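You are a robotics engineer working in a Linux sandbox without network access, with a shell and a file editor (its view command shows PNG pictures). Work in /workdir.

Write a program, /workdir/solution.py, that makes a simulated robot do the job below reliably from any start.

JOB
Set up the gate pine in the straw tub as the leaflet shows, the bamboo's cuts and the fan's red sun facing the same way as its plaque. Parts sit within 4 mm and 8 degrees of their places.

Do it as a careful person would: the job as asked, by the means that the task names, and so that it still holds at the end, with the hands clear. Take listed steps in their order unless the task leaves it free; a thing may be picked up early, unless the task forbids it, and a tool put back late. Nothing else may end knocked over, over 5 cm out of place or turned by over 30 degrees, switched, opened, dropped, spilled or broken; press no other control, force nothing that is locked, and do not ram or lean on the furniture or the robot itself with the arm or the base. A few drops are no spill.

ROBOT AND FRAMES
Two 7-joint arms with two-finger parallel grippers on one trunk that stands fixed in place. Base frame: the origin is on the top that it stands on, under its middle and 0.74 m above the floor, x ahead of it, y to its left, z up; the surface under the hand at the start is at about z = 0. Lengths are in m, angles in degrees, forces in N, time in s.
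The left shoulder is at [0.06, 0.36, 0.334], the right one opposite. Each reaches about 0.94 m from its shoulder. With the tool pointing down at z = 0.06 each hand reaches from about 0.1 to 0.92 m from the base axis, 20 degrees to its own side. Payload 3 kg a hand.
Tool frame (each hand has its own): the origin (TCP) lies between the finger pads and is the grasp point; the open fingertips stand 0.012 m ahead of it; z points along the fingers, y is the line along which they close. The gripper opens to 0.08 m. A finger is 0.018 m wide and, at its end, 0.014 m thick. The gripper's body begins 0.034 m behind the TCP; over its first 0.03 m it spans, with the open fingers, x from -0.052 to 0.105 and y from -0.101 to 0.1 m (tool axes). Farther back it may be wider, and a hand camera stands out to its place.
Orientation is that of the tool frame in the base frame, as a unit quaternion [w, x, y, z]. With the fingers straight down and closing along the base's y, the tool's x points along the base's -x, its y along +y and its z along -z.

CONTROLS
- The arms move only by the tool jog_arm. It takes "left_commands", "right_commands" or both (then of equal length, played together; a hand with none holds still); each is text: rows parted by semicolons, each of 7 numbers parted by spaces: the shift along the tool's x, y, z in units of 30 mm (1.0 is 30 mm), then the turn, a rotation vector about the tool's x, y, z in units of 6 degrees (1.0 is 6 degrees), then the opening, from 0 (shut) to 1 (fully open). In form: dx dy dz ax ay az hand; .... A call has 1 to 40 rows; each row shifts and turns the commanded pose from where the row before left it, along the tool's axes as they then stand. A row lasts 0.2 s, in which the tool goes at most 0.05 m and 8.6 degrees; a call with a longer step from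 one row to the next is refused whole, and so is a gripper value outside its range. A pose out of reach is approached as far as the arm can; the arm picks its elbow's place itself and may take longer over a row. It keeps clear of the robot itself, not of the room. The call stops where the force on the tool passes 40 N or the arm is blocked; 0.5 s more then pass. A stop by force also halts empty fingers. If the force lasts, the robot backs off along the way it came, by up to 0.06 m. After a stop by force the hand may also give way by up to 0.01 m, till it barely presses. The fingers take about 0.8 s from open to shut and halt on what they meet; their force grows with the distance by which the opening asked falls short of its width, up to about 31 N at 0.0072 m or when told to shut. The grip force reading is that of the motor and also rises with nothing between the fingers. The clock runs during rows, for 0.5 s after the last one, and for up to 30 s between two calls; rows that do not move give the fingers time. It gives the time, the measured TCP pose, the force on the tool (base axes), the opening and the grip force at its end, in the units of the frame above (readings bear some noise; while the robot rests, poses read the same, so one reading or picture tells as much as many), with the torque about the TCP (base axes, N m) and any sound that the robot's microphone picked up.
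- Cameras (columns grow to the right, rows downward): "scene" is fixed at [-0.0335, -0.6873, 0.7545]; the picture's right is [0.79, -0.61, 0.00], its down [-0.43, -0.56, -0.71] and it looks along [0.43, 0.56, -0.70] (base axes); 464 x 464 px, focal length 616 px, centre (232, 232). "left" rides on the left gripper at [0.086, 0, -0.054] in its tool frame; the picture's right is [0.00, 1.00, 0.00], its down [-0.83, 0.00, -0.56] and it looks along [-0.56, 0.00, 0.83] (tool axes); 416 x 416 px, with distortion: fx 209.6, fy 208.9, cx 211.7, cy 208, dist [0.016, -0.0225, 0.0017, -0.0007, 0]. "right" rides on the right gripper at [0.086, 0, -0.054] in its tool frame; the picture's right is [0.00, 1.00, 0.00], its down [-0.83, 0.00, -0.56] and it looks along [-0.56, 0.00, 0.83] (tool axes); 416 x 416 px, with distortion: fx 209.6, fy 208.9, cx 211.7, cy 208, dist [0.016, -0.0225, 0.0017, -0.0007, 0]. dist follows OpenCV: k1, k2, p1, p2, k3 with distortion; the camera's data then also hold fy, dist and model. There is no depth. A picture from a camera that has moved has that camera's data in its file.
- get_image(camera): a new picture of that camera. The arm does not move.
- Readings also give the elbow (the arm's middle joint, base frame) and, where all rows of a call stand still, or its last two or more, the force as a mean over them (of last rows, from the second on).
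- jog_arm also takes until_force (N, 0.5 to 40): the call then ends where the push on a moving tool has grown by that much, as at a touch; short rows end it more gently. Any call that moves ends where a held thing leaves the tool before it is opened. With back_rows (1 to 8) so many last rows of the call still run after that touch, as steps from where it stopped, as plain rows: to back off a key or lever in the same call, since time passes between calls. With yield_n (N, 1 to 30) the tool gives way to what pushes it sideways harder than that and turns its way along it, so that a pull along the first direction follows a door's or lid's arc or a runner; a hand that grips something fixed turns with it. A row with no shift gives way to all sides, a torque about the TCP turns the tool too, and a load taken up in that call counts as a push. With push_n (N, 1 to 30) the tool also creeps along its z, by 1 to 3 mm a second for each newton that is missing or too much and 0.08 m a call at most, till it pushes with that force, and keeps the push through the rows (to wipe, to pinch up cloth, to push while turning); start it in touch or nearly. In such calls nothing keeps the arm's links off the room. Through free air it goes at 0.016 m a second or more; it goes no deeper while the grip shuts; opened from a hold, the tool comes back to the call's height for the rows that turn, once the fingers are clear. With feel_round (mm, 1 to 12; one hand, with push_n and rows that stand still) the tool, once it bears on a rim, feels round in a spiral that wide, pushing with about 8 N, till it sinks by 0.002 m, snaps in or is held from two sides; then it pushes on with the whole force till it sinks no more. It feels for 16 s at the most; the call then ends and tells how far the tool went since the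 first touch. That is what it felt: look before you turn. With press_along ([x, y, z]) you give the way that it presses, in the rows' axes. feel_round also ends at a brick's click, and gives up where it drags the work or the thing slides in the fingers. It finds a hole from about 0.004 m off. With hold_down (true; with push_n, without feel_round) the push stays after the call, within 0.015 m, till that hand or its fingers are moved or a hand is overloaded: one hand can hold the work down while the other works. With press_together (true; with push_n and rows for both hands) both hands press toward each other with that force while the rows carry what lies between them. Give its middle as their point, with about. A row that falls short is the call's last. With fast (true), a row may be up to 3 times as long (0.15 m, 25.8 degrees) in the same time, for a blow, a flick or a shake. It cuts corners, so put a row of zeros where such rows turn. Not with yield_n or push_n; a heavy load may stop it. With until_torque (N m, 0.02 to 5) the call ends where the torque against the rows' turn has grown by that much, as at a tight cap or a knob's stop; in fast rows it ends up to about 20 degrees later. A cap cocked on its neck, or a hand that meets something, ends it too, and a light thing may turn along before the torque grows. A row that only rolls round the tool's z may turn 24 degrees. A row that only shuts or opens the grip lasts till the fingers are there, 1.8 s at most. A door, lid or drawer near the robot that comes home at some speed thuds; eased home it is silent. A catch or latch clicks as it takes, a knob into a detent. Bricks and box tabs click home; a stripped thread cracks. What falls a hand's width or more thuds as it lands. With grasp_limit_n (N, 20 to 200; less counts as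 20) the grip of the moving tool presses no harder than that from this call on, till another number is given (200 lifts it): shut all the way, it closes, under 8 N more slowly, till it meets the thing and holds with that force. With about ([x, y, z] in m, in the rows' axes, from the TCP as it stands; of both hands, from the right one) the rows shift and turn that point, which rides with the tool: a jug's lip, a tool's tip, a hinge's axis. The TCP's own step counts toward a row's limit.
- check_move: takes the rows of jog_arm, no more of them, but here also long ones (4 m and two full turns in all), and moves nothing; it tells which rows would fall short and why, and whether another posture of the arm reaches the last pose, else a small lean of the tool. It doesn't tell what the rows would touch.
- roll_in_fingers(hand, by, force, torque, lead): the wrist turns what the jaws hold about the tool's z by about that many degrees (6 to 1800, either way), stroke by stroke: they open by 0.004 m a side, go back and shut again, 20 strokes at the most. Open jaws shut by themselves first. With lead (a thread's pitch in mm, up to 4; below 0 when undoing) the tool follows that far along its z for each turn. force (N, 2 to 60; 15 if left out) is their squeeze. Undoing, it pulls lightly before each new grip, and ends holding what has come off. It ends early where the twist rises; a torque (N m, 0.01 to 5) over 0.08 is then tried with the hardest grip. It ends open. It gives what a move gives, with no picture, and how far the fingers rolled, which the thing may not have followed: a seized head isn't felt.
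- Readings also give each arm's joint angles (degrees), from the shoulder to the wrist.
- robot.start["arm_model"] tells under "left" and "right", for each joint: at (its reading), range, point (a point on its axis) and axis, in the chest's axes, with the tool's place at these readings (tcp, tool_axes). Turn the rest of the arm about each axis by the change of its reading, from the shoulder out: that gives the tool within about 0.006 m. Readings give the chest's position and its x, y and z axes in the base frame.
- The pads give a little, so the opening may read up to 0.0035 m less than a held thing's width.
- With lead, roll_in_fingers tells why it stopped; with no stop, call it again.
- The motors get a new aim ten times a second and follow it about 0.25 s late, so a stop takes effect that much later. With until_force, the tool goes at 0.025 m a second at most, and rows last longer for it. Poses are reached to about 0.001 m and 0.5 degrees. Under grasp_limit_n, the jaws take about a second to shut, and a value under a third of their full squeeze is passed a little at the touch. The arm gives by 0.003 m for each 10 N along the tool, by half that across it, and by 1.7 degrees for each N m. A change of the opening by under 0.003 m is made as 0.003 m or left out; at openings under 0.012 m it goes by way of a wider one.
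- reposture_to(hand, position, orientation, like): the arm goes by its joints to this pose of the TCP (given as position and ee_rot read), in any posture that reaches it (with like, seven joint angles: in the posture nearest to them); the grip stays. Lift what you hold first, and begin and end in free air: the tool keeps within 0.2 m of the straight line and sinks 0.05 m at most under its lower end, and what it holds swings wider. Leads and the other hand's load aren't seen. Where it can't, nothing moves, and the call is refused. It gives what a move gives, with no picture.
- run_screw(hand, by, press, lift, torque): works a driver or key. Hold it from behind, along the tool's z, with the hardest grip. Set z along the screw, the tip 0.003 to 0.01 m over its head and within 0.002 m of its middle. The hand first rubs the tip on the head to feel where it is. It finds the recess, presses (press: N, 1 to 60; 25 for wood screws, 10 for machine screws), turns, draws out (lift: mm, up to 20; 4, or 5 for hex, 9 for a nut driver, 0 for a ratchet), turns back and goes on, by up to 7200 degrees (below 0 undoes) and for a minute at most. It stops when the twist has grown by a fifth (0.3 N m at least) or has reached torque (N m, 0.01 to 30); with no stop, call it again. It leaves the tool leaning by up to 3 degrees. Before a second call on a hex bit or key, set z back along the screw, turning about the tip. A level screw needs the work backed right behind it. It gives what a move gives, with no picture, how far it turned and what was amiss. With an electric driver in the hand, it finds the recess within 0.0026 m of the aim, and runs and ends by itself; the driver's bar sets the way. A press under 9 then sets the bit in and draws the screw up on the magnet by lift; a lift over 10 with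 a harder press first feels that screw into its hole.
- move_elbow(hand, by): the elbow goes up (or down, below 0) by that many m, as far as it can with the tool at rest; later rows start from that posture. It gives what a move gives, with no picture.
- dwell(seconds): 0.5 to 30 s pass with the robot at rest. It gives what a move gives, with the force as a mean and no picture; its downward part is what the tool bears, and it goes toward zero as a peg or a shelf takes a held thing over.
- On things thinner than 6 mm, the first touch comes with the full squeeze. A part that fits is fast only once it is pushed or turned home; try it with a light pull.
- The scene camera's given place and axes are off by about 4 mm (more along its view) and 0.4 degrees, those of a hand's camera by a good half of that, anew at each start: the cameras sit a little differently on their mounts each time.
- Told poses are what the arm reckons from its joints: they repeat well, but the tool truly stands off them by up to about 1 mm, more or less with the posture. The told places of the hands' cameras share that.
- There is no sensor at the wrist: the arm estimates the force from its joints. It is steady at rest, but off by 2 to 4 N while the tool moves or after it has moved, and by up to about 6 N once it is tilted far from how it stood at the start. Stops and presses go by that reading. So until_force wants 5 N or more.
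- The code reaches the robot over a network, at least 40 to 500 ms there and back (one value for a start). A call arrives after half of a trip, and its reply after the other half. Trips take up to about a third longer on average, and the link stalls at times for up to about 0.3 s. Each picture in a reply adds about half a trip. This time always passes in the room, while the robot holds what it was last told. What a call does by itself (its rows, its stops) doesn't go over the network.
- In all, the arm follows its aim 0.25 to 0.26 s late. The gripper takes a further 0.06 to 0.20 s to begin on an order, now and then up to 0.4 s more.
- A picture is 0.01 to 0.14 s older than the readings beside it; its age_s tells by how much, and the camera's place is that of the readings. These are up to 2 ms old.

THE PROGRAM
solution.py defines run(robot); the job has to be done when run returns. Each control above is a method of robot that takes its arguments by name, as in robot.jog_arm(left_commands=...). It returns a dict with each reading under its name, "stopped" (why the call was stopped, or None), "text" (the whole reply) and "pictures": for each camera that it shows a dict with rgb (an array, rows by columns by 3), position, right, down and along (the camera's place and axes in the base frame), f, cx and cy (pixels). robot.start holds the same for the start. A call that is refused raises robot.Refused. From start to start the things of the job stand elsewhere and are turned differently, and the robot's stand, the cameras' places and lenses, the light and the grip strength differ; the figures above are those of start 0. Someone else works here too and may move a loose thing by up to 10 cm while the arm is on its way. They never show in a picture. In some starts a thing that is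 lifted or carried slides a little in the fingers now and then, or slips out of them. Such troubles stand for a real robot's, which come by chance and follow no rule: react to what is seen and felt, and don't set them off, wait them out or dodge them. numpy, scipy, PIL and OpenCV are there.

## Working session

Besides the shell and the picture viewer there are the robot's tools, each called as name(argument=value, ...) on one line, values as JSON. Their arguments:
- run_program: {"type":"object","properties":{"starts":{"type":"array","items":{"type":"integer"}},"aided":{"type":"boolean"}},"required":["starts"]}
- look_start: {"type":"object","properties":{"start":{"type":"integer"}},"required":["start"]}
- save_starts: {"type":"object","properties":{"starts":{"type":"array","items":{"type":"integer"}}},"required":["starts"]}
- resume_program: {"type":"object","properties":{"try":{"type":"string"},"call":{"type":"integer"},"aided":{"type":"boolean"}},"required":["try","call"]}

Start 0 reads:
time_s: 0.0
left_position: [0.5951, 0.2634, 0.3216]
left_ee_rot: [0.0, 0.0, 1.0, 0.0]
left_force: [0.0, 0.0, 0.0]
left_ft_torque: [0.0, 0.0, 0.0]
left_gripper_width: 0.08
left_grasp_force: 0.0
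left_joint angles: [4.8, -0.1, 5.4, 120.2, 0.0, 59.8, 10.2]
left_elbow: [0.141, 0.3451, 0.65]
right_position: [0.5347, -0.2636, 0.3049]
right_ee_rot: [0.0, 0.0, 1.0, 0.0]
right_force: [0.0, 0.0, 0.0]
right_ft_torque: [0.0, 0.0, 0.0]
right_gripper_width: 0.08
right_grasp_force: 0.1
right_joint angles: [6.2, -9.0, 5.2, 133.1, 1.0, 55.8, 10.8]
right_elbow: [0.09, -0.349, 0.6589]
chest position: [-0.0001, -0.0, 0.3338]
chest axes: [[1.0, -0.0004, 0.0], [0.0004, 1.0, 0.0], [0.0, 0.0, 1.0]]
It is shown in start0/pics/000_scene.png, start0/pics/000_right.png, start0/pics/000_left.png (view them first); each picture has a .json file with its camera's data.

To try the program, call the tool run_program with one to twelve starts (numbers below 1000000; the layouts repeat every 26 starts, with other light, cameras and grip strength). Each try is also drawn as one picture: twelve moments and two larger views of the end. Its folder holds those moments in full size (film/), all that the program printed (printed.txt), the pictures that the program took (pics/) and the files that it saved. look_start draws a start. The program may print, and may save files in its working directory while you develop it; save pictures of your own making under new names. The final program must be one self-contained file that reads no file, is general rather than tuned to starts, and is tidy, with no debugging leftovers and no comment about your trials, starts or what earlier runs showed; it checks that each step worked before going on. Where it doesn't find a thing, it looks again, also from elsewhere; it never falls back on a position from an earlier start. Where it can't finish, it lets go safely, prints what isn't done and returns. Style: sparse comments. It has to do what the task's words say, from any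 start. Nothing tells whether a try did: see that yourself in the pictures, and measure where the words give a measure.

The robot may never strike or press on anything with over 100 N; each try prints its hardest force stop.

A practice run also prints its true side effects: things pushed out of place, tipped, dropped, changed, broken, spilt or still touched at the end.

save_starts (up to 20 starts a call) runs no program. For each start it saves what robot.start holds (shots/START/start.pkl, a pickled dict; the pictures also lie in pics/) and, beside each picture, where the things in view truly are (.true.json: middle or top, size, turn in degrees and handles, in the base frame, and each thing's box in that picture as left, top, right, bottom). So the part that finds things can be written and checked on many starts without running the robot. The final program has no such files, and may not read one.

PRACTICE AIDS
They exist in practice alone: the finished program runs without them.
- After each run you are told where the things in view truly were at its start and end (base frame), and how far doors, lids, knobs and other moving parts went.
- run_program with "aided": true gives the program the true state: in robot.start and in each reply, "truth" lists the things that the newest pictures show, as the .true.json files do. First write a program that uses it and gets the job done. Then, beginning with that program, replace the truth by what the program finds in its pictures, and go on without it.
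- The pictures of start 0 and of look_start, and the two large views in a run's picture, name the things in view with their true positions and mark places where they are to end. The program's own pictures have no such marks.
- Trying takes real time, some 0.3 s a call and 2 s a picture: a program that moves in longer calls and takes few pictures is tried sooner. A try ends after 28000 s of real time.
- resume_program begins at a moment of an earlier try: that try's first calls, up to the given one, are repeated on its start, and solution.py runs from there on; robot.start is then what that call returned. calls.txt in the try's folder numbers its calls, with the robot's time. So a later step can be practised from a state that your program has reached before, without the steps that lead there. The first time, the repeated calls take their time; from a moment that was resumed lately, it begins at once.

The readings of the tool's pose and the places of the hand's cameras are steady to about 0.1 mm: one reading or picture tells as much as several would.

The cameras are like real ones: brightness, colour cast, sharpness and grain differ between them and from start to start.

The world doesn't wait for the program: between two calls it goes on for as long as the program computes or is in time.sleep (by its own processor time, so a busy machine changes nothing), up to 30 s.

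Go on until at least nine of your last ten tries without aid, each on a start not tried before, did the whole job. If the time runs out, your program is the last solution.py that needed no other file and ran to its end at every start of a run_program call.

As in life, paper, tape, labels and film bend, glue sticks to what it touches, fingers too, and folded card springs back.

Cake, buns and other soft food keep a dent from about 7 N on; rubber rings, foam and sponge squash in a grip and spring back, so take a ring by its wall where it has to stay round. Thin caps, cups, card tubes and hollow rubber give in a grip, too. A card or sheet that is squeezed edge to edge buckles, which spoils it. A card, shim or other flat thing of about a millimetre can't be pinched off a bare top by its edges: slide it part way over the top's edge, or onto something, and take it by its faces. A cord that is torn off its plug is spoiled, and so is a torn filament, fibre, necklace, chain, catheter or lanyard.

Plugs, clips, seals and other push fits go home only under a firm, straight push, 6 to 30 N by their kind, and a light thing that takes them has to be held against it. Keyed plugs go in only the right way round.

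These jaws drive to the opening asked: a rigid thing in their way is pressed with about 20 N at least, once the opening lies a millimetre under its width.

```bash
cd /workdir; ls -laR . | head -50; cat start0/pics/*.json; nproc; free -g; python3 -c "import cv2, scipy, numpy; print(cv2.__version__, scipy.__version__, numpy.__version__)"
```

```text
.:
total 16
drwxr-xr-x  4 agent agent 4096 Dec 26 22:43 .
drwxr-xr-x 22 root  root  4096 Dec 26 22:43 ..
drwxr-xr-x  2 agent agent 4096 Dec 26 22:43 pics
drwxr-xr-x  3 agent agent 4096 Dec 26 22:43 start0

./pics:
total 8
drwxr-xr-x 2 agent agent 4096 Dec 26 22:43 .
drwxr-xr-x 4 agent agent 4096 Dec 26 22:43 ..

./start0:
total 12
drwxr-xr-x 3 agent agent 4096 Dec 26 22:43 .
drwxr-xr-x 4 agent agent 4096 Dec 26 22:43 ..
drwxr-xr-x 2 agent agent 4096 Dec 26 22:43 pics

./start0/pics:
total 828
drwxr-xr-x 2 agent agent   4096 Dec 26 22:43 .
drwxr-xr-x 3 agent agent   4096 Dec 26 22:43 ..
-rw-r--r-- 1 agent agent    275 Jan  1  1970 000_left.json
-rw-r--r-- 1 agent agent 223060 Jan  1  1970 000_left.png
-rw-r--r-- 1 agent agent    272 Jan  1  1970 000_right.json
-rw-r--r-- 1 agent agent 266334 Jan  1  1970 000_right.png
-rw-r--r-- 1 agent agent    200 Jan  1  1970 000_scene.json
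-rw-r--r-- 1 agent agent 328328 Jan  1  1970 000_scene.png
{"position": [0.5094, 0.2624, 0.3773], "right": [0.0004, 1.0, -0.0001], "down": [0.8269, -0.0003, 0.5623], "along": [0.5623, -0.0004, -0.8269], "f": 209.6, "cx": 211.7, "cy": 208.0, "fy": 208.9, "dist": [0.016, -0.0225, 0.0017, -0.0007, 0], "model": "radial", "age_s": 0.111}{"position": [0.448, -0.2637, 0.3589], "right": [0.0002, 1.0, -0.0003], "down": [0.8264, -0.0, 0.5631], "along": [0.5631, -0.0003, -0.8264], "f": 209.6, "cx": 211.7, "cy": 208.0, "fy": 208.9, "dist": [0.016, -0.0225, 0.0017, -0.0007, 0], "model": "radial", "age_s": 0.115}{"position": [-0.0335, -0.6873, 0.7545], "right": [0.7943, -0.6075, 0.0], "down": [-0.4281, -0.5597, -0.7096], "along": [0.4311, 0.5636, -0.7046], "f": 615.8, "cx": 232.0, "cy": 232.0, "age_s": 0.103}2
               total        used        free      shared  buff/cache   available
Mem:               3           0           3           0           0           3
Swap:              0           0           0
4.12.0 1.16.1 2.3.5
```

View /workdir/start0/pics/000_scene.png

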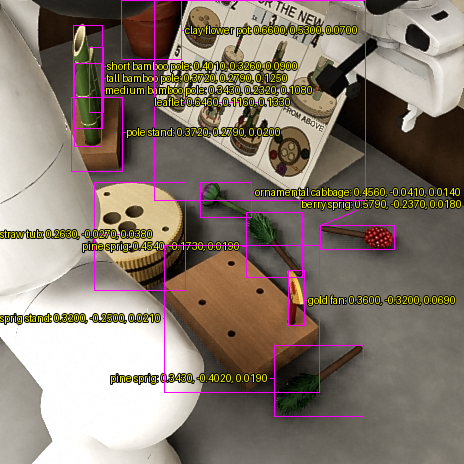

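View /workdir/start0/pics/000_right.png

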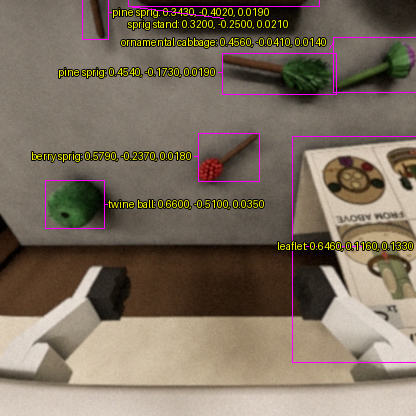

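View /workdir/start0/pics/000_left.png

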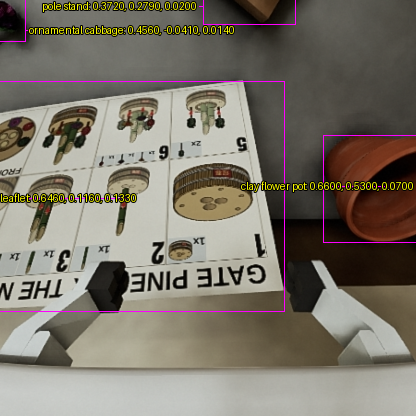

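save_starts(starts=[0,1,2,3,4,5,6,7,8,9,10,11,12])

```text
shots/0: start.pkl, pics/000_scene.true.json, pics/000_right.true.json, pics/000_left.true.json
shots/1: start.pkl, pics/000_scene.true.json, pics/000_right.true.json, pics/000_left.true.json
shots/2: start.pkl, pics/000_scene.true.json, pics/000_right.true.json, pics/000_left.true.json
shots/3: start.pkl, pics/000_scene.true.json, pics/000_right.true.json, pics/000_left.true.json
shots/4: start.pkl, pics/000_scene.true.json, pics/000_right.true.json, pics/000_left.true.json
shots/5: start.pkl, pics/000_scene.true.json, pics/000_right.true.json, pics/000_left.true.json
shots/6: start.pkl, pics/000_scene.true.json, pics/000_right.true.json, pics/000_left.true.json
shots/7: start.pkl, pics/000_scene.true.json, pics/000_right.true.json, pics/000_left.true.json
shots/8: start.pkl, pics/000_scene.true.json, pics/000_right.true.json, pics/000_left.true.json
shots/9: start.pkl, pics/000_scene.true.json, pics/000_right.true.json, pics/000_left.true.json
shots/10: start.pkl, pics/000_scene.true.json, pics/000_right.true.json, pics/000_left.true.json
shots/11: start.pkl, pics/000_scene.true.json, pics/000_right.true.json, pics/000_left.true.json
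shots/12: start.pkl, pics/000_scene.true.json, pics/000_right.true.json, pics/000_left.true.json
```

look_start(start=1)

```text
time_s: 0.0
left_position: [0.4062, 0.4591, 0.289]
left_ee_rot: [0.0, 0.0, 1.0, 0.0]
left_force: [0.0, 0.0, 0.0]
left_ft_torque: [0.0, 0.0, 0.0]
left_gripper_width: 0.0799
left_grasp_force: 0.0
left_joint angles: [-18.1, -30.6, 2.1, 155.5, 1.3, 55.2, -17.1]
left_elbow: [-0.0251, 0.3289, 0.648]
right_position: [0.6344, 0.0309, 0.2683]
right_ee_rot: [0.001, 0.001, 1.0, 0.001]
right_force: [0.0, 0.0, 0.0]
right_ft_torque: [0.0, 0.0, 0.0]
right_gripper_width: 0.0799
right_grasp_force: 0.1
right_joint angles: [29.8, 29.1, 5.5, 87.1, -2.9, 63.8, 36.0]
right_elbow: [0.252, -0.2411, 0.5699]
chest position: [-0.0002, 0.0, 0.334]
chest axes: [[1.0, -0.0004, 0.0], [0.0004, 1.0, 0.0], [0.0, 0.0, 1.0]]
pictures: runs/002_start1/pics/000_scene.png, runs/002_start1/pics/000_right.png, runs/002_start1/pics/000_left.png
```

```bash
cd /workdir; ls -R shots/0 runs; cat shots/0/pics/000_scene.true.json; echo; python3 -c "
import pickle
d=pickle.load(open('shots/0/start.pkl','rb'))
for k,v in d.items():
    if k=='pictures':
        for c,p in v.items(): print(c,{a:(b if a!='rgb' else b.shape) for a,b in p.items()})
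    else: print(k,v)
"
```

```text
runs:
002_start1

runs/002_start1:
pics

runs/002_start1/pics:
000_left.json
000_left.png
000_right.json
000_right.png
000_scene.json
000_scene.png

shots/0:
pics
start.pkl

shots/0/pics:
000_left.json
000_left.png
000_left.true.json
000_right.json
000_right.png
000_right.true.json
000_scene.json
000_scene.png
000_scene.true.json
{"time_s": 0.0, "things": [{"name": "straw tub", "centre": [0.263, -0.027, 0.038], "size": [0.174, 0.18, 0.075], "yaw": -76.0, "tilt": 0, "foot_top_z": [0.0, 0.075], "box": [94, 182, 185, 290]}, {"name": "tall bamboo pole", "centre": [0.372, 0.279, 0.125], "size": [0.028, 0.028, 0.235], "yaw": -87.0, "tilt": 0, "foot_top_z": [0.008, 0.243], "box": [73, 25, 102, 128]}, {"name": "medium bamboo pole", "centre": [0.343, 0.232, 0.108], "size": [0.028, 0.028, 0.2], "yaw": -162.0, "tilt": 0, "foot_top_z": [0.008, 0.208], "box": [74, 63, 101, 146]}, {"name": "short bamboo pole", "centre": [0.401, 0.326, 0.09], "size": [0.028, 0.028, 0.165], "yaw": -102.0, "tilt": 0, "foot_top_z": [0.008, 0.173], "box": [89, 47, 103, 112]}, {"name": "pine sprig", "centre": [0.454, -0.173, 0.019], "size": [0.038, 0.038, 0.155], "yaw": 171.0, "tilt": 90, "foot_top_z": [0.0, 0.038], "box": [246, 212, 302, 277]}, {"name": "pine sprig", "centre": [0.343, -0.402, 0.019], "size": [0.038, 0.038, 0.155], "yaw": -90.0, "tilt": 90, "foot_top_z": [0.0, 0.038], "box": [274, 345, 363, 416]}, {"name": "berry sprig", "centre": [0.579, -0.237, 0.018], "size": [0.036, 0.036, 0.122], "yaw": 39.0, "tilt": 90, "foot_top_z": [-0.007, 0.044], "box": [320, 225, 394, 249]}, {"name": "ornamental cabbage", "centre": [0.456, -0.041, 0.014], "size": [0.044, 0.044, 0.096], "yaw": -151.0, "tilt": 77, "foot_top_z": [-0.023, 0.051], "box": [200, 182, 251, 217]}, {"name":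 "gold fan", "centre": [0.36, -0.32, 0.069], "size": [0.059, 0.01, 0.125], "yaw": -115.0, "tilt": 0, "foot_top_z": [0.006, 0.131], "box": [288, 270, 304, 325]}, {"name": "leaflet", "centre": [0.646, 0.116, 0.133], "size": [0.42, 0.193, 0.265], "yaw": -84.0, "tilt": 0, "foot_top_z": [0.0, 0.265], "box": [154, 0, 365, 200]}, {"name": "sprig stand", "centre": [0.32, -0.25, 0.021], "size": [0.2, 0.13, 0.042], "yaw": -90.0, "tilt": 0, "foot_top_z": [0.0, 0.042], "box": [164, 245, 319, 392]}, {"name": "clay flower pot", "centre": [0.66, 0.53, 0.07], "size": [0.155, 0.155, 0.14], "yaw": -90.0, "tilt": 0, "foot_top_z": [0.0, 0.14], "box": [121, 0, 181, 59]}, {"name": "pole stand", "centre": [0.372, 0.279, 0.02], "size": [0.19, 0.09, 0.04], "yaw": -122.0, "tilt": 0, "foot_top_z": [0.0, 0.04], "box": [71, 97, 122, 171]}, {"name": "twine ball", "centre": [0.66, -0.51, 0.035], "size": [0.073, 0.073, 0.07], "yaw": -90.0, "tilt": 0, "foot_top_z": [0.0, 0.07]}]}
stopped None
text time_s: 0.0
left_position: [0.5951, 0.2634, 0.3216]
left_ee_rot: [0.0, 0.0, 1.0, 0.0]
left_force: [0.0, 0.0, 0.0]
left_ft_torque: [0.0, 0.0, 0.0]
left_gripper_width: 0.08
left_grasp_force: 0.0
left_joint angles: [4.8, -0.1, 5.4, 120.2, 0.0, 59.8, 10.2]
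left_elbow: [0.141, 0.3451, 0.65]
right_position: [0.5347, -0.2636, 0.3049]
right_ee_rot: [0.0, 0.0, 1.0, 0.0]
right_force: [0.0, 0.0, 0.0]
right_ft_torque: [0.0, 0.0, 0.0]
right_gripper_width: 0.08
right_grasp_force: 0.1
right_joint angles: [6.2, -9.0, 5.2, 133.1, 1.0, 55.8, 10.8]
right_elbow: [0.09, -0.349, 0.6589]
chest position: [-0.0001, -0.0, 0.3338]
chest axes: [[1.0, -0.0004, 0.0], [0.0004, 1.0, 0.0], [0.0, 0.0, 1.0]]
time_s 0.0
left_position [0.5951, 0.2634, 0.3216]
left_ee_rot [0.0, 0.0, 1.0, 0.0]
left_force [0.0, 0.0, 0.0]
left_ft_torque [0.0, 0.0, 0.0]
left_gripper_width 0.08
left_grasp_force 0.0
left_joint angles [4.8, -0.1, 5.4, 120.2, 0.0, 59.8, 10.2]
left_elbow [0.141, 0.3451, 0.65]
right_position [0.5347, -0.2636, 0.3049]
right_ee_rot [0.0, 0.0, 1.0, 0.0]
right_force [0.0, 0.0, 0.0]
right_ft_torque [0.0, 0.0, 0.0]
right_gripper_width 0.08
right_grasp_force 0.1
right_joint angles [6.2, -9.0, 5.2, 133.1, 1.0, 55.8, 10.8]
right_elbow [0.09, -0.349, 0.6589]
chest position [-0.0001, -0.0, 0.3338]
chest axes [[1.0, -0.0004, 0.0], [0.0004, 1.0, 0.0], [0.0, 0.0, 1.0]]
scene {'position': array([-0.0335, -0.6873,  0.7545]), 'right': array([ 0.7943, -0.6075,  0.    ]), 'down': array([-0.4281, -0.5597, -0.7096]), 'along': array([ 0.4311,  0.5636, -0.7046]), 'f': 615.8, 'cx': 232.0, 'cy': 232.0, 'age_s': 0.103, 'rgb': (464, 464, 3)}
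right {'position': array([ 0.448 , -0.2637,  0.3589]), 'right': array([ 2.e-04,  1.e+00, -3.e-04]), 'down': array([ 0.8264, -0.    ,  0.5631]), 'along': array([ 5.631e-01, -3.000e-04, -8.264e-01]), 'f': 209.6, 'cx': 211.7, 'cy': 208.0, 'fy': 208.9, 'dist': array([ 0.016 , -0.0225,  0.0017, -0.0007,  0.    ]), 'model': 'radial', 'age_s': 0.115, 'rgb': (416, 416, 3)}
left {'position': array([0.5094, 0.2624, 0.3773]), 'right': array([ 4.e-04,  1.e+00, -1.e-04]), 'down': array([ 8.269e-01, -3.000e-04,  5.623e-01]), 'along': array([ 5.623e-01, -4.000e-04, -8.269e-01]), 'f': 209.6, 'cx': 211.7, 'cy': 208.0, 'fy': 208.9, 'dist': array([ 0.016 , -0.0225,  0.0017, -0.0007,  0.    ]), 'model': 'radial', 'age_s': 0.111, 'rgb': (416, 416, 3)}
arm_model {'left': {'at': [4.81, -0.09, 5.39, 120.25, 0.01, 59.84, 10.18], 'range': [[-164.0, 164.0], [-99.0, 99.0], [-164.0, 164.0], [6.0, 174.0], [-164.0, 164.0], [-33.0, 179.0], [-209.0, 119.0]], 'point': [[0.06, 0.36, 0.0], [0.06, 0.36, 0.0], [0.0595, 0.36, 0.316], [0.1407, 0.3454, 0.3162], [0.5083, 0.2793, 0.1946], [0.5083, 0.2793, 0.1946], [0.5949, 0.2637, 0.0876]], 'axis': [[0.0, 0.0, -1.0], [0.0839, 0.9965, 0.0], [0.0016, -0.0001, -1.0], [0.1771, 0.9842, 0.0002], [-0.851, 0.1531, 0.5023], [0.177, 0.9842, 0.0], [0.0, 0.0, 1.0]], 'slides': [False, False, False, False, False, False, False], 'tcp': [0.5949, 0.2637, -0.0124], 'tool_axes': [[-1.0, 0.0002, 0.0], [0.0002, 1.0, 0.0], [0.0, 0.0, -1.0]]}, 'right': {'at': [6.18, -9.02, 5.19, 133.14, 0.98, 55.8, 10.77], 'range': [[-164.0, 164.0], [-99.0, 99.0], [-164.0, 164.0], [6.0, 174.0], [-164.0, 164.0], [-33.0, 179.0], [-209.0, 119.0]], 'point': [[0.06, -0.36, 0.0], [0.06, -0.36, 0.0], [0.0107, -0.3653, 0.3121], [0.0906, -0.3492, 0.325], [0.448, -0.2798, 0.1777], [0.448, -0.2798, 0.1777], [0.5346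, -0.2634, 0.0707]], 'axis': [[0.0, 0.0, 1.0], [-0.1076, 0.9942, 0.0], [-0.1559, -0.0169, 0.9876], [-0.1961, 0.9805, -0.0142], [0.813, 0.1545, -0.5614], [-0.1867, 0.9824, -0.0001], [0.0007, 0.0001, -1.0]], 'slides': [False, False, False, False, False, False, False], 'tcp': [0.5346, -0.2634, -0.0293], 'tool_axes': [[-1.0, 0.0001, -0.0007], [0.0001, 1.0, 0.0001], [0.0007, 0.0001, -1.0]]}}
```

save_starts(starts=[13,14,15,16,17,18,19,20,21,22,23,24,25])

```text
shots/13: start.pkl, pics/000_scene.true.json, pics/000_right.true.json, pics/000_left.true.json
shots/14: start.pkl, pics/000_scene.true.json, pics/000_right.true.json, pics/000_left.true.json
shots/15: start.pkl, pics/000_scene.true.json, pics/000_right.true.json, pics/000_left.true.json
shots/16: start.pkl, pics/000_scene.true.json, pics/000_right.true.json, pics/000_left.true.json
shots/17: start.pkl, pics/000_scene.true.json, pics/000_right.true.json, pics/000_left.true.json
shots/18: start.pkl, pics/000_scene.true.json, pics/000_right.true.json, pics/000_left.true.json
shots/19: start.pkl, pics/000_scene.true.json, pics/000_right.true.json, pics/000_left.true.json
shots/20: start.pkl, pics/000_scene.true.json, pics/000_right.true.json, pics/000_left.true.json
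shots/21: start.pkl, pics/000_scene.true.json, pics/000_right.true.json, pics/000_left.true.json
shots/22: start.pkl, pics/000_scene.true.json, pics/000_right.true.json, pics/000_left.true.json
shots/23: start.pkl, pics/000_scene.true.json, pics/000_right.true.json, pics/000_left.true.json
shots/24: start.pkl, pics/000_scene.true.json, pics/000_right.true.json, pics/000_left.true.json
shots/25: start.pkl, pics/000_scene.true.json, pics/000_right.true.json, pics/000_left.true.json
```

```bash
cd /workdir; mkdir -p tools view; cat > tools/sum.py <<'E'
import json,glob,pickle
for s in range(26):
    th={}
    for c in ['scene','left','right']:
        for t in json.load(open(f'shots/{s}/pics/000_{c}.true.json'))['things']:
            th[(t['name'],tuple(t['centre']))]=t
    d=pickle.load(open(f'shots/{s}/start.pkl','rb'))
    print('==',s,d['left_position'],d['right_position'],d['pictures']['scene']['position'],d['pictures']['scene']['along'],d['pictures']['scene']['f'],d['pictures']['left']['f'])
    for k,t in sorted(th.items()):
        print('  ',t['name'],t['centre'],t['size'],t['yaw'],t['tilt'])
E
python3 tools/sum.py > view/sum.txt; head -170 view/sum.txt
python3 -c "
from PIL import Image
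for k in range(3):
    W=Image.new('RGB',(464*3,464*3))
    for i in range(9):
        s=k*9+i
        if s<26: W.paste(Image.open(f'shots/{s}/pics/000_scene.png'),(i%3*464,i//3*464))
    W.save(f'view/scenes{k}.png')
"
```

```text
== 0 [0.5951, 0.2634, 0.3216] [0.5347, -0.2636, 0.3049] [-0.0335 -0.6873  0.7545] [ 0.4311  0.5636 -0.7046] 615.8 209.6
   berry sprig [0.579, -0.237, 0.018] [0.036, 0.036, 0.122] 39.0 90
   clay flower pot [0.66, 0.53, 0.07] [0.155, 0.155, 0.14] -90.0 0
   gold fan [0.36, -0.32, 0.069] [0.059, 0.01, 0.125] -115.0 0
   leaflet [0.646, 0.116, 0.133] [0.42, 0.193, 0.265] -84.0 0
   medium bamboo pole [0.343, 0.232, 0.108] [0.028, 0.028, 0.2] -162.0 0
   ornamental cabbage [0.456, -0.041, 0.014] [0.044, 0.044, 0.096] -151.0 77
   pine sprig [0.343, -0.402, 0.019] [0.038, 0.038, 0.155] -90.0 90
   pine sprig [0.454, -0.173, 0.019] [0.038, 0.038, 0.155] 171.0 90
   pole stand [0.372, 0.279, 0.02] [0.19, 0.09, 0.04] -122.0 0
   short bamboo pole [0.401, 0.326, 0.09] [0.028, 0.028, 0.165] -102.0 0
   sprig stand [0.32, -0.25, 0.021] [0.2, 0.13, 0.042] -90.0 0
   straw tub [0.263, -0.027, 0.038] [0.174, 0.18, 0.075] -76.0 0
   tall bamboo pole [0.372, 0.279, 0.125] [0.028, 0.028, 0.235] -87.0 0
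   twine ball [0.66, -0.51, 0.035] [0.073, 0.073, 0.07] -90.0 0
== 1 [0.4062, 0.4591, 0.289] [0.6344, 0.0309, 0.2683] [0.0774 0.0891 1.0691] [ 0.2103 -0.0184 -0.9775] 459.4 209.6
   berry sprig [0.461, -0.178, 0.018] [0.036, 0.036, 0.122] -51.0 90
   clay flower pot [0.66, 0.63, 0.07] [0.155, 0.155, 0.14] -90.0 0
   gold fan [0.36, -0.22, 0.069] [0.059, 0.01, 0.125] -115.0 0
   leaflet [0.675, 0.029, 0.133] [0.42, 0.193, 0.265] -89.0 0
   medium bamboo pole [0.451, 0.297, 0.108] [0.028, 0.028, 0.2] -131.0 0
   ornamental cabbage [0.123, -0.139, 0.014] [0.044, 0.044, 0.096] 52.0 77
   pine sprig [0.355, -0.328, 0.019] [0.038, 0.038, 0.155] -82.0 90
   pine sprig [0.476, 0.02, 0.019] [0.038, 0.038, 0.155] 144.0 90
   pole stand [0.452, 0.352, 0.02] [0.19, 0.09, 0.04] -91.0 0
   short bamboo pole [0.453, 0.407, 0.09] [0.028, 0.028, 0.165] -71.0 0
   sprig stand [0.32, -0.15, 0.021] [0.2, 0.13, 0.042] -90.0 0
   straw rope ring [0.264, 0.388, 0.007] [0.102, 0.102, 0.014] 16.0 0
   straw tub [0.256, 0.101, 0.038] [0.174, 0.18, 0.075] -158.0 0
   tall bamboo pole [0.452, 0.352, 0.125] [0.028, 0.028, 0.235] -56.0 0
== 2 [0.553, 0.0852, 0.3229] [0.5041, -0.2932, 0.2878] [-0.0042 -0.1165  1.0932] [ 0.2473  0.0991 -0.9638] 431.3 209.6
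   berry sprig [0.509, -0.033, 0.018] [0.036, 0.036, 0.122] 57.0 90
   gold fan [0.36, -0.32, 0.069] [0.059, 0.01, 0.125] -115.0 0
   leaflet [0.687, 0.016, 0.133] [0.42, 0.193, 0.265] -90.0 0
   medium bamboo pole [0.43, 0.12, 0.108] [0.028, 0.028, 0.2] -144.0 0
   ornamental cabbage [0.077, -0.105, 0.014] [0.044, 0.044, 0.096] 35.0 77
   pine sprig [0.042, -0.206, 0.019] [0.038, 0.038, 0.155] 130.0 90
   pine sprig [0.359, -0.439, 0.019] [0.038, 0.038, 0.155] 92.0 90
   pole stand [0.443, 0.173, 0.02] [0.19, 0.09, 0.04] -104.0 0
   short bamboo pole [0.457, 0.226, 0.09] [0.028, 0.028, 0.165] -84.0 0
   sprig stand [0.32, -0.25, 0.021] [0.2, 0.13, 0.042] -90.0 0
   straw rope ring [0.117, 0.204, 0.007] [0.102, 0.102, 0.014] 85.0 0
   straw tub [0.25, 0.015, 0.038] [0.174, 0.18, 0.075] -171.0 0
   tall bamboo pole [0.443, 0.173, 0.125] [0.028, 0.028, 0.235] -69.0 0
   twine ball [0.66, -0.51, 0.035] [0.073, 0.073, 0.07] -90.0 0
== 3 [0.4353, 0.5116, 0.3367] [0.5446, 0.0215, 0.3678] [0.0024 0.7936 0.7869] [ 0.2983 -0.6975 -0.6516] 400.9 209.6
   berry sprig [0.315, -0.295, 0.018] [0.036, 0.036, 0.122] 111.0 90
   clay flower pot [0.66, 0.68, 0.07] [0.155, 0.155, 0.14] -90.0 0
   gold fan [0.36, -0.17, 0.069] [0.059, 0.01, 0.125] -115.0 0
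   leaflet [0.646, 0.249, 0.133] [0.42, 0.193, 0.265] -91.0 0
   medium bamboo pole [0.434, 0.353, 0.108] [0.028, 0.028, 0.2] -141.0 0
   ornamental cabbage [0.465, -0.165, 0.014] [0.044, 0.044, 0.096] -24.0 77
   pine sprig [0.14, 0.165, 0.019] [0.038, 0.038, 0.155] 180.0 90
   pole stand [0.444, 0.407, 0.02] [0.19, 0.09, 0.04] -101.0 0
   short bamboo pole [0.455, 0.461, 0.09] [0.028, 0.028, 0.165] -81.0 0
   sprig stand [0.32, -0.1, 0.021] [0.2, 0.13, 0.042] -90.0 0
   straw rope ring [0.263, 0.323, 0.007] [0.102, 0.102, 0.014] -97.0 0
   straw tub [0.422, 0.147, 0.038] [0.174, 0.18, 0.075] 101.0 0
   tall bamboo pole [0.444, 0.407, 0.125] [0.028, 0.028, 0.235] -66.0 0
== 4 [0.5908, 0.2259, 0.2881] [0.6082, -0.2314, 0.3701] [-0.0625 -0.1368  1.0539] [ 0.425   0.1394 -0.8944] 599.1 209.6
   berry sprig [0.195, -0.393, 0.04] [0.036, 0.036, 0.122] -53.0 52
   clay flower pot [0.66, 0.53, 0.07] [0.155, 0.155, 0.14] -90.0 0
   gold fan [0.307, -0.338, 0.069] [0.059, 0.01, 0.125] -113.0 0
   leaflet [0.666, -0.004, 0.133] [0.42, 0.193, 0.265] -86.0 0
   medium bamboo pole [0.383, 0.192, 0.108] [0.028, 0.028, 0.2] -142.0 0
   ornamental cabbage [0.486, -0.268, 0.014] [0.044, 0.044, 0.096] -117.0 77
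   pine sprig [0.153, -0.051, 0.019] [0.038, 0.038, 0.155] 17.0 90
   pine sprig [0.461, -0.142, 0.019] [0.038, 0.038, 0.155] 122.0 90
   pole stand [0.394, 0.246, 0.02] [0.19, 0.09, 0.04] -102.0 0
   short bamboo pole [0.405, 0.3, 0.09] [0.028, 0.028, 0.165] -82.0 0
   straw rope ring [0.13, 0.106, 0.007] [0.102, 0.102, 0.014] -10.0 0
   straw tub [0.356, 0.016, 0.038] [0.174, 0.18, 0.075] -102.0 0
   tall bamboo pole [0.394, 0.246, 0.125] [0.028, 0.028, 0.235] -67.0 0
   twine ball [0.66, -0.51, 0.035] [0.073, 0.073, 0.07] -90.0 0
== 5 [0.6392, 0.2433, 0.2889] [0.5005, -0.2145, 0.2824] [-0.0958 -0.0167  1.0502] [ 0.438   0.0168 -0.8988] 526.3 209.6
   berry sprig [0.391, -0.118, 0.018] [0.036, 0.036, 0.122] 41.0 90
   clay flower pot [0.61, 0.58, 0.07] [0.155, 0.155, 0.14] -90.0 0
   gold fan [0.31, -0.27, 0.069] [0.059, 0.01, 0.125] -115.0 0
   leaflet [0.573, -0.001, 0.133] [0.42, 0.193, 0.265] -89.0 0
   medium bamboo pole [0.391, 0.233, 0.108] [0.028, 0.028, 0.2] -129.0 0
   ornamental cabbage [0.158, -0.09, 0.014] [0.044, 0.044, 0.096] -23.0 77
   pine sprig [0.073, -0.15, 0.019] [0.038, 0.038, 0.155] -1.0 90
   pine sprig [0.392, -0.276, 0.019] [0.038, 0.038, 0.155] 19.0 90
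   pole stand [0.39, 0.288, 0.02] [0.19, 0.09, 0.04] -89.0 0
   short bamboo pole [0.39, 0.343, 0.09] [0.028, 0.028, 0.165] -69.0 0
   sprig stand [0.27, -0.2, 0.021] [0.2, 0.13, 0.042] -90.0 0
   straw rope ring [0.102, 0.172, 0.007] [0.102, 0.102, 0.014] -175.0 0
   straw tub [0.339, 0.07, 0.038] [0.174, 0.18, 0.075] -178.0 0
   tall bamboo pole [0.39, 0.288, 0.125] [0.028, 0.028, 0.235] -54.0 0
   twine ball [0.61, -0.46, 0.035] [0.073, 0.073, 0.07] -90.0 0
== 6 [0.5953, 0.204, 0.3523] [0.5255, -0.1928, 0.2842] [ 0.2073 -0.7358  0.7419] [ 0.1316  0.7129 -0.6889] 549.6 209.6
   berry sprig [0.447, -0.151, 0.018] [0.036, 0.036, 0.122] -176.0 90
   clay flower pot [0.66, 0.53, 0.07] [0.155, 0.155, 0.14] -90.0 0
   gold fan [0.341, -0.29, 0.069] [0.059, 0.01, 0.125] -122.0 0
   leaflet [0.636, -0.033, 0.133] [0.42, 0.193, 0.265] -80.0 0
   medium bamboo pole [0.346, 0.227, 0.108] [0.028, 0.028, 0.2] -152.0 0
   ornamental cabbage [0.149, -0.151, 0.014] [0.044, 0.044, 0.096] -156.0 77
   pine sprig [0.2, 0.08, 0.019] [0.038, 0.038, 0.155] 22.0 90
   pine sprig [0.444, -0.312, 0.019] [0.038, 0.038, 0.155] 162.0 90
   pole stand [0.366, 0.278, 0.02] [0.19, 0.09, 0.04] -112.0 0
   short bamboo pole [0.387, 0.329, 0.09] [0.028, 0.028, 0.165] -92.0 0
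   sprig stand [0.31, -0.216, 0.021] [0.2, 0.13, 0.042] -97.0 0
   straw rope ring [0.135, 0.156, 0.007] [0.102, 0.102, 0.014] 25.0 0
   straw tub [0.382, 0.012, 0.038] [0.174, 0.18, 0.075] -91.0 0
   tall bamboo pole [0.366, 0.278, 0.125] [0.028, 0.028, 0.235] -77.0 0
   twine ball [0.66, -0.51, 0.035] [0.073, 0.073, 0.07] -90.0 0
== 7 [0.553, 0.3233, 0.3187] [0.5924, -0.1736, 0.3277] [ 0.028  -0.0244  1.1112] [ 0.1426  0.0666 -0.9875] 396.6 209.6
   berry sprig [0.228, 0.186, 0.018] [0.036, 0.036, 0.122] 0.0 90
   clay flower pot [0.66, 0.63, 0.07] [0.155, 0.155, 0.14] -90.0 0
   gold fan [0.36, -0.22, 0.069] [0.059, 0.01, 0.125] -115.0 0
   leaflet [0.658, 0.097, 0.133] [0.42, 0.193, 0.265] -91.0 0
   medium bamboo pole [0.408, 0.316, 0.108] [0.028, 0.028, 0.2] -156.0 0
   ornamental cabbage [0.521, -0.274, 0.014] [0.044, 0.044, 0.096] -15.0 77
   pine sprig [0.11, -0.178, 0.019] [0.038, 0.038, 0.155] -45.0 90
   pine sprig [0.465, 0.084, 0.019] [0.038, 0.038, 0.155] 17.0 90
   pole stand [0.432, 0.366, 0.02] [0.19, 0.09, 0.04] -116.0 0
   short bamboo pole [0.456, 0.415, 0.09] [0.028, 0.028, 0.165] -96.0 0
   sprig stand [0.32, -0.15, 0.021] [0.2, 0.13, 0.042] -90.0 0
   straw rope ring [0.216, 0.345, 0.007] [0.102, 0.102, 0.014] -62.0 0
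   straw tub [0.347, 0.09, 0.038] [0.174, 0.18, 0.075] -90.0 0
   tall bamboo pole [0.432, 0.366, 0.125] [0.028, 0.028, 0.235] -81.0 0
   twine ball [0.66, -0.41, 0.035] [0.073, 0.073, 0.07] -90.0 0
== 8 [0.5626, 0.2399, 0.3294] [0.4688, -0.2279, 0.3525] [-0.6387 -1.6621  1.3491] [ 0.4086  0.7307 -0.5469] 637.4 209.6
   berry sprig [0.472, -0.283, 0.018] [0.036, 0.036, 0.122] -103.0 90
   clay flower pot [0.66, 0.53, 0.07] [0.155, 0.155, 0.14] -90.0 0
   gold fan [0.36, -0.32, 0.069] [0.059, 0.01, 0.125] -115.0 0
   leaflet [0.663, 0.009, 0.133] [0.42, 0.193, 0.265] -93.0 0
   medium bamboo pole [0.388, 0.207, 0.108] [0.028, 0.028, 0.2] -129.0 0
   ornamental cabbage [0.146, -0.068, 0.014] [0.044, 0.044, 0.096] -164.0 77
   pine sprig [0.403, -0.141, 0.019] [0.038, 0.038, 0.155] -134.0 90
   pine sprig [0.47, -0.398, 0.019] [0.038, 0.038, 0.155] 60.0 90
   pole stand [0.387, 0.262, 0.02] [0.19, 0.09, 0.04] -89.0 0
   short bamboo pole [0.386, 0.317, 0.09] [0.028, 0.028, 0.165] -69.0 0
   sprig stand [0.32, -0.25, 0.021] [0.2, 0.13, 0.042] -90.0 0
   straw rope ring [0.19, 0.27, 0.007] [0.102, 0.102, 0.014] 26.0 0
   straw tub [0.38, 0.006, 0.038] [0.174, 0.18, 0.075] 108.0 0
   tall bamboo pole [0.387, 0.262, 0.125] [0.028, 0.028, 0.235] -54.0 0
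== 9 [0.3981, 0.5465, 0.3763] [0.6942, -0.3601, 0.2405] [-0.1467 -0.5964  0.8431] [ 0.548  0.595 -0.588] 386.0 209.6
   berry sprig [0.483, 0.21, 0.018] [0.036, 0.036, 0.122] 11.0 90
   clay flower pot [0.66, 0.73, 0.07] [0.155, 0.155, 0.14] -90.0 0
   medium bamboo pole [0.45, 0.402, 0.108] [0.028, 0.028, 0.2] -135.0 0
   ornamental cabbage [0.087, 0.146, 0.014] [0.044, 0.044, 0.096] 79.0 77
   pine sprig [0.177, 0.296, 0.019] [0.038, 0.038, 0.155] 178.0 90
   pine sprig [0.179, -0.011, 0.019] [0.038, 0.038, 0.155] -154.0 90
   pole stand [0.455, 0.456, 0.02] [0.19, 0.09, 0.04] -95.0 0
   short bamboo pole [0.46, 0.511, 0.09] [0.028, 0.028, 0.165] -75.0 0
   straw rope ring [0.323, 0.378, 0.007] [0.102, 0.102, 0.014] -89.0 0
   straw tub [0.337, 0.18, 0.038] [0.174, 0.18, 0.075] -92.0 0
   tall bamboo pole [0.455, 0.456, 0.125] [0.028, 0.028, 0.235] -60.0 0
   twine ball [0.66, -0.31, 0.035] [0.073, 0.073, 0.07] -90.0 0
== 10 [0.5, 0.2605, 0.2893] [0.5265, -0.2102, 0.3722] [0.036  0.646  0.7411] [ 0.2802 -0.6479 -0.7083] 476.7 209.6
   berry sprig [0.165, 0.106, 0.018] [0.036, 0.036, 0.122] 127.0 90
   gold fan [0.36, -0.22, 0.069] [0.059, 0.01, 0.125] -115.0 0
   leaflet [0.663, 0.121, 0.133] [0.42, 0.193, 0.265] -86.0 0
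   medium bamboo pole [0.445, 0.278, 0.108] [0.028, 0.028, 0.2] -106.0 0
   ornamental cabbage [0.222, -0.114, 0.015] [0.044, 0.044, 0.096] -149.0 77
   pine sprig [0.208, -0.227, 0.018] [0.038, 0.038, 0.155] 154.0 90
   pine sprig [0.351, -0.318, 0.019] [0.038, 0.038, 0.155] 120.0 90
   pole stand [0.423, 0.329, 0.02] [0.19, 0.09, 0.04] -66.0 0
   short bamboo pole [0.401, 0.379, 0.09] [0.028, 0.028, 0.165] -46.0 0
   sprig stand [0.32, -0.15, 0.021] [0.2, 0.13, 0.042] -90.0 0
   straw rope ring [0.211, 0.271, 0.007] [0.102, 0.102, 0.014] -132.0 0
   straw tub [0.415, 0.067, 0.038] [0.174, 0.18, 0.075] -1.0 0
   tall bamboo pole [0.423, 0.329, 0.125] [0.028, 0.028, 0.235] -31.0 0
   twine ball [0.66, -0.41, 0.035] [0.073, 0.073, 0.07] -90.0 0
== 11 [0.5333, 0.2077, 0.3389] [0.5904, -0.2809, 0.2729] [-0.0619  0.1135  0.9926] [ 0.3462 -0.111  -0.9316] 406.9 209.6
   berry sprig [0.132, 0.006, 0.018] [0.036, 0.036, 0.122] 143.0 90
   clay flower pot [0.66, 0.53, 0.07] [0.155, 0.155, 0.14] -90.0 0
   gold fan [0.399, -0.346, 0.069] [0.059, 0.01, 0.125] -104.0 0
   leaflet [0.654, 0.013, 0.133] [0.42, 0.193, 0.265] -92.0 0
```

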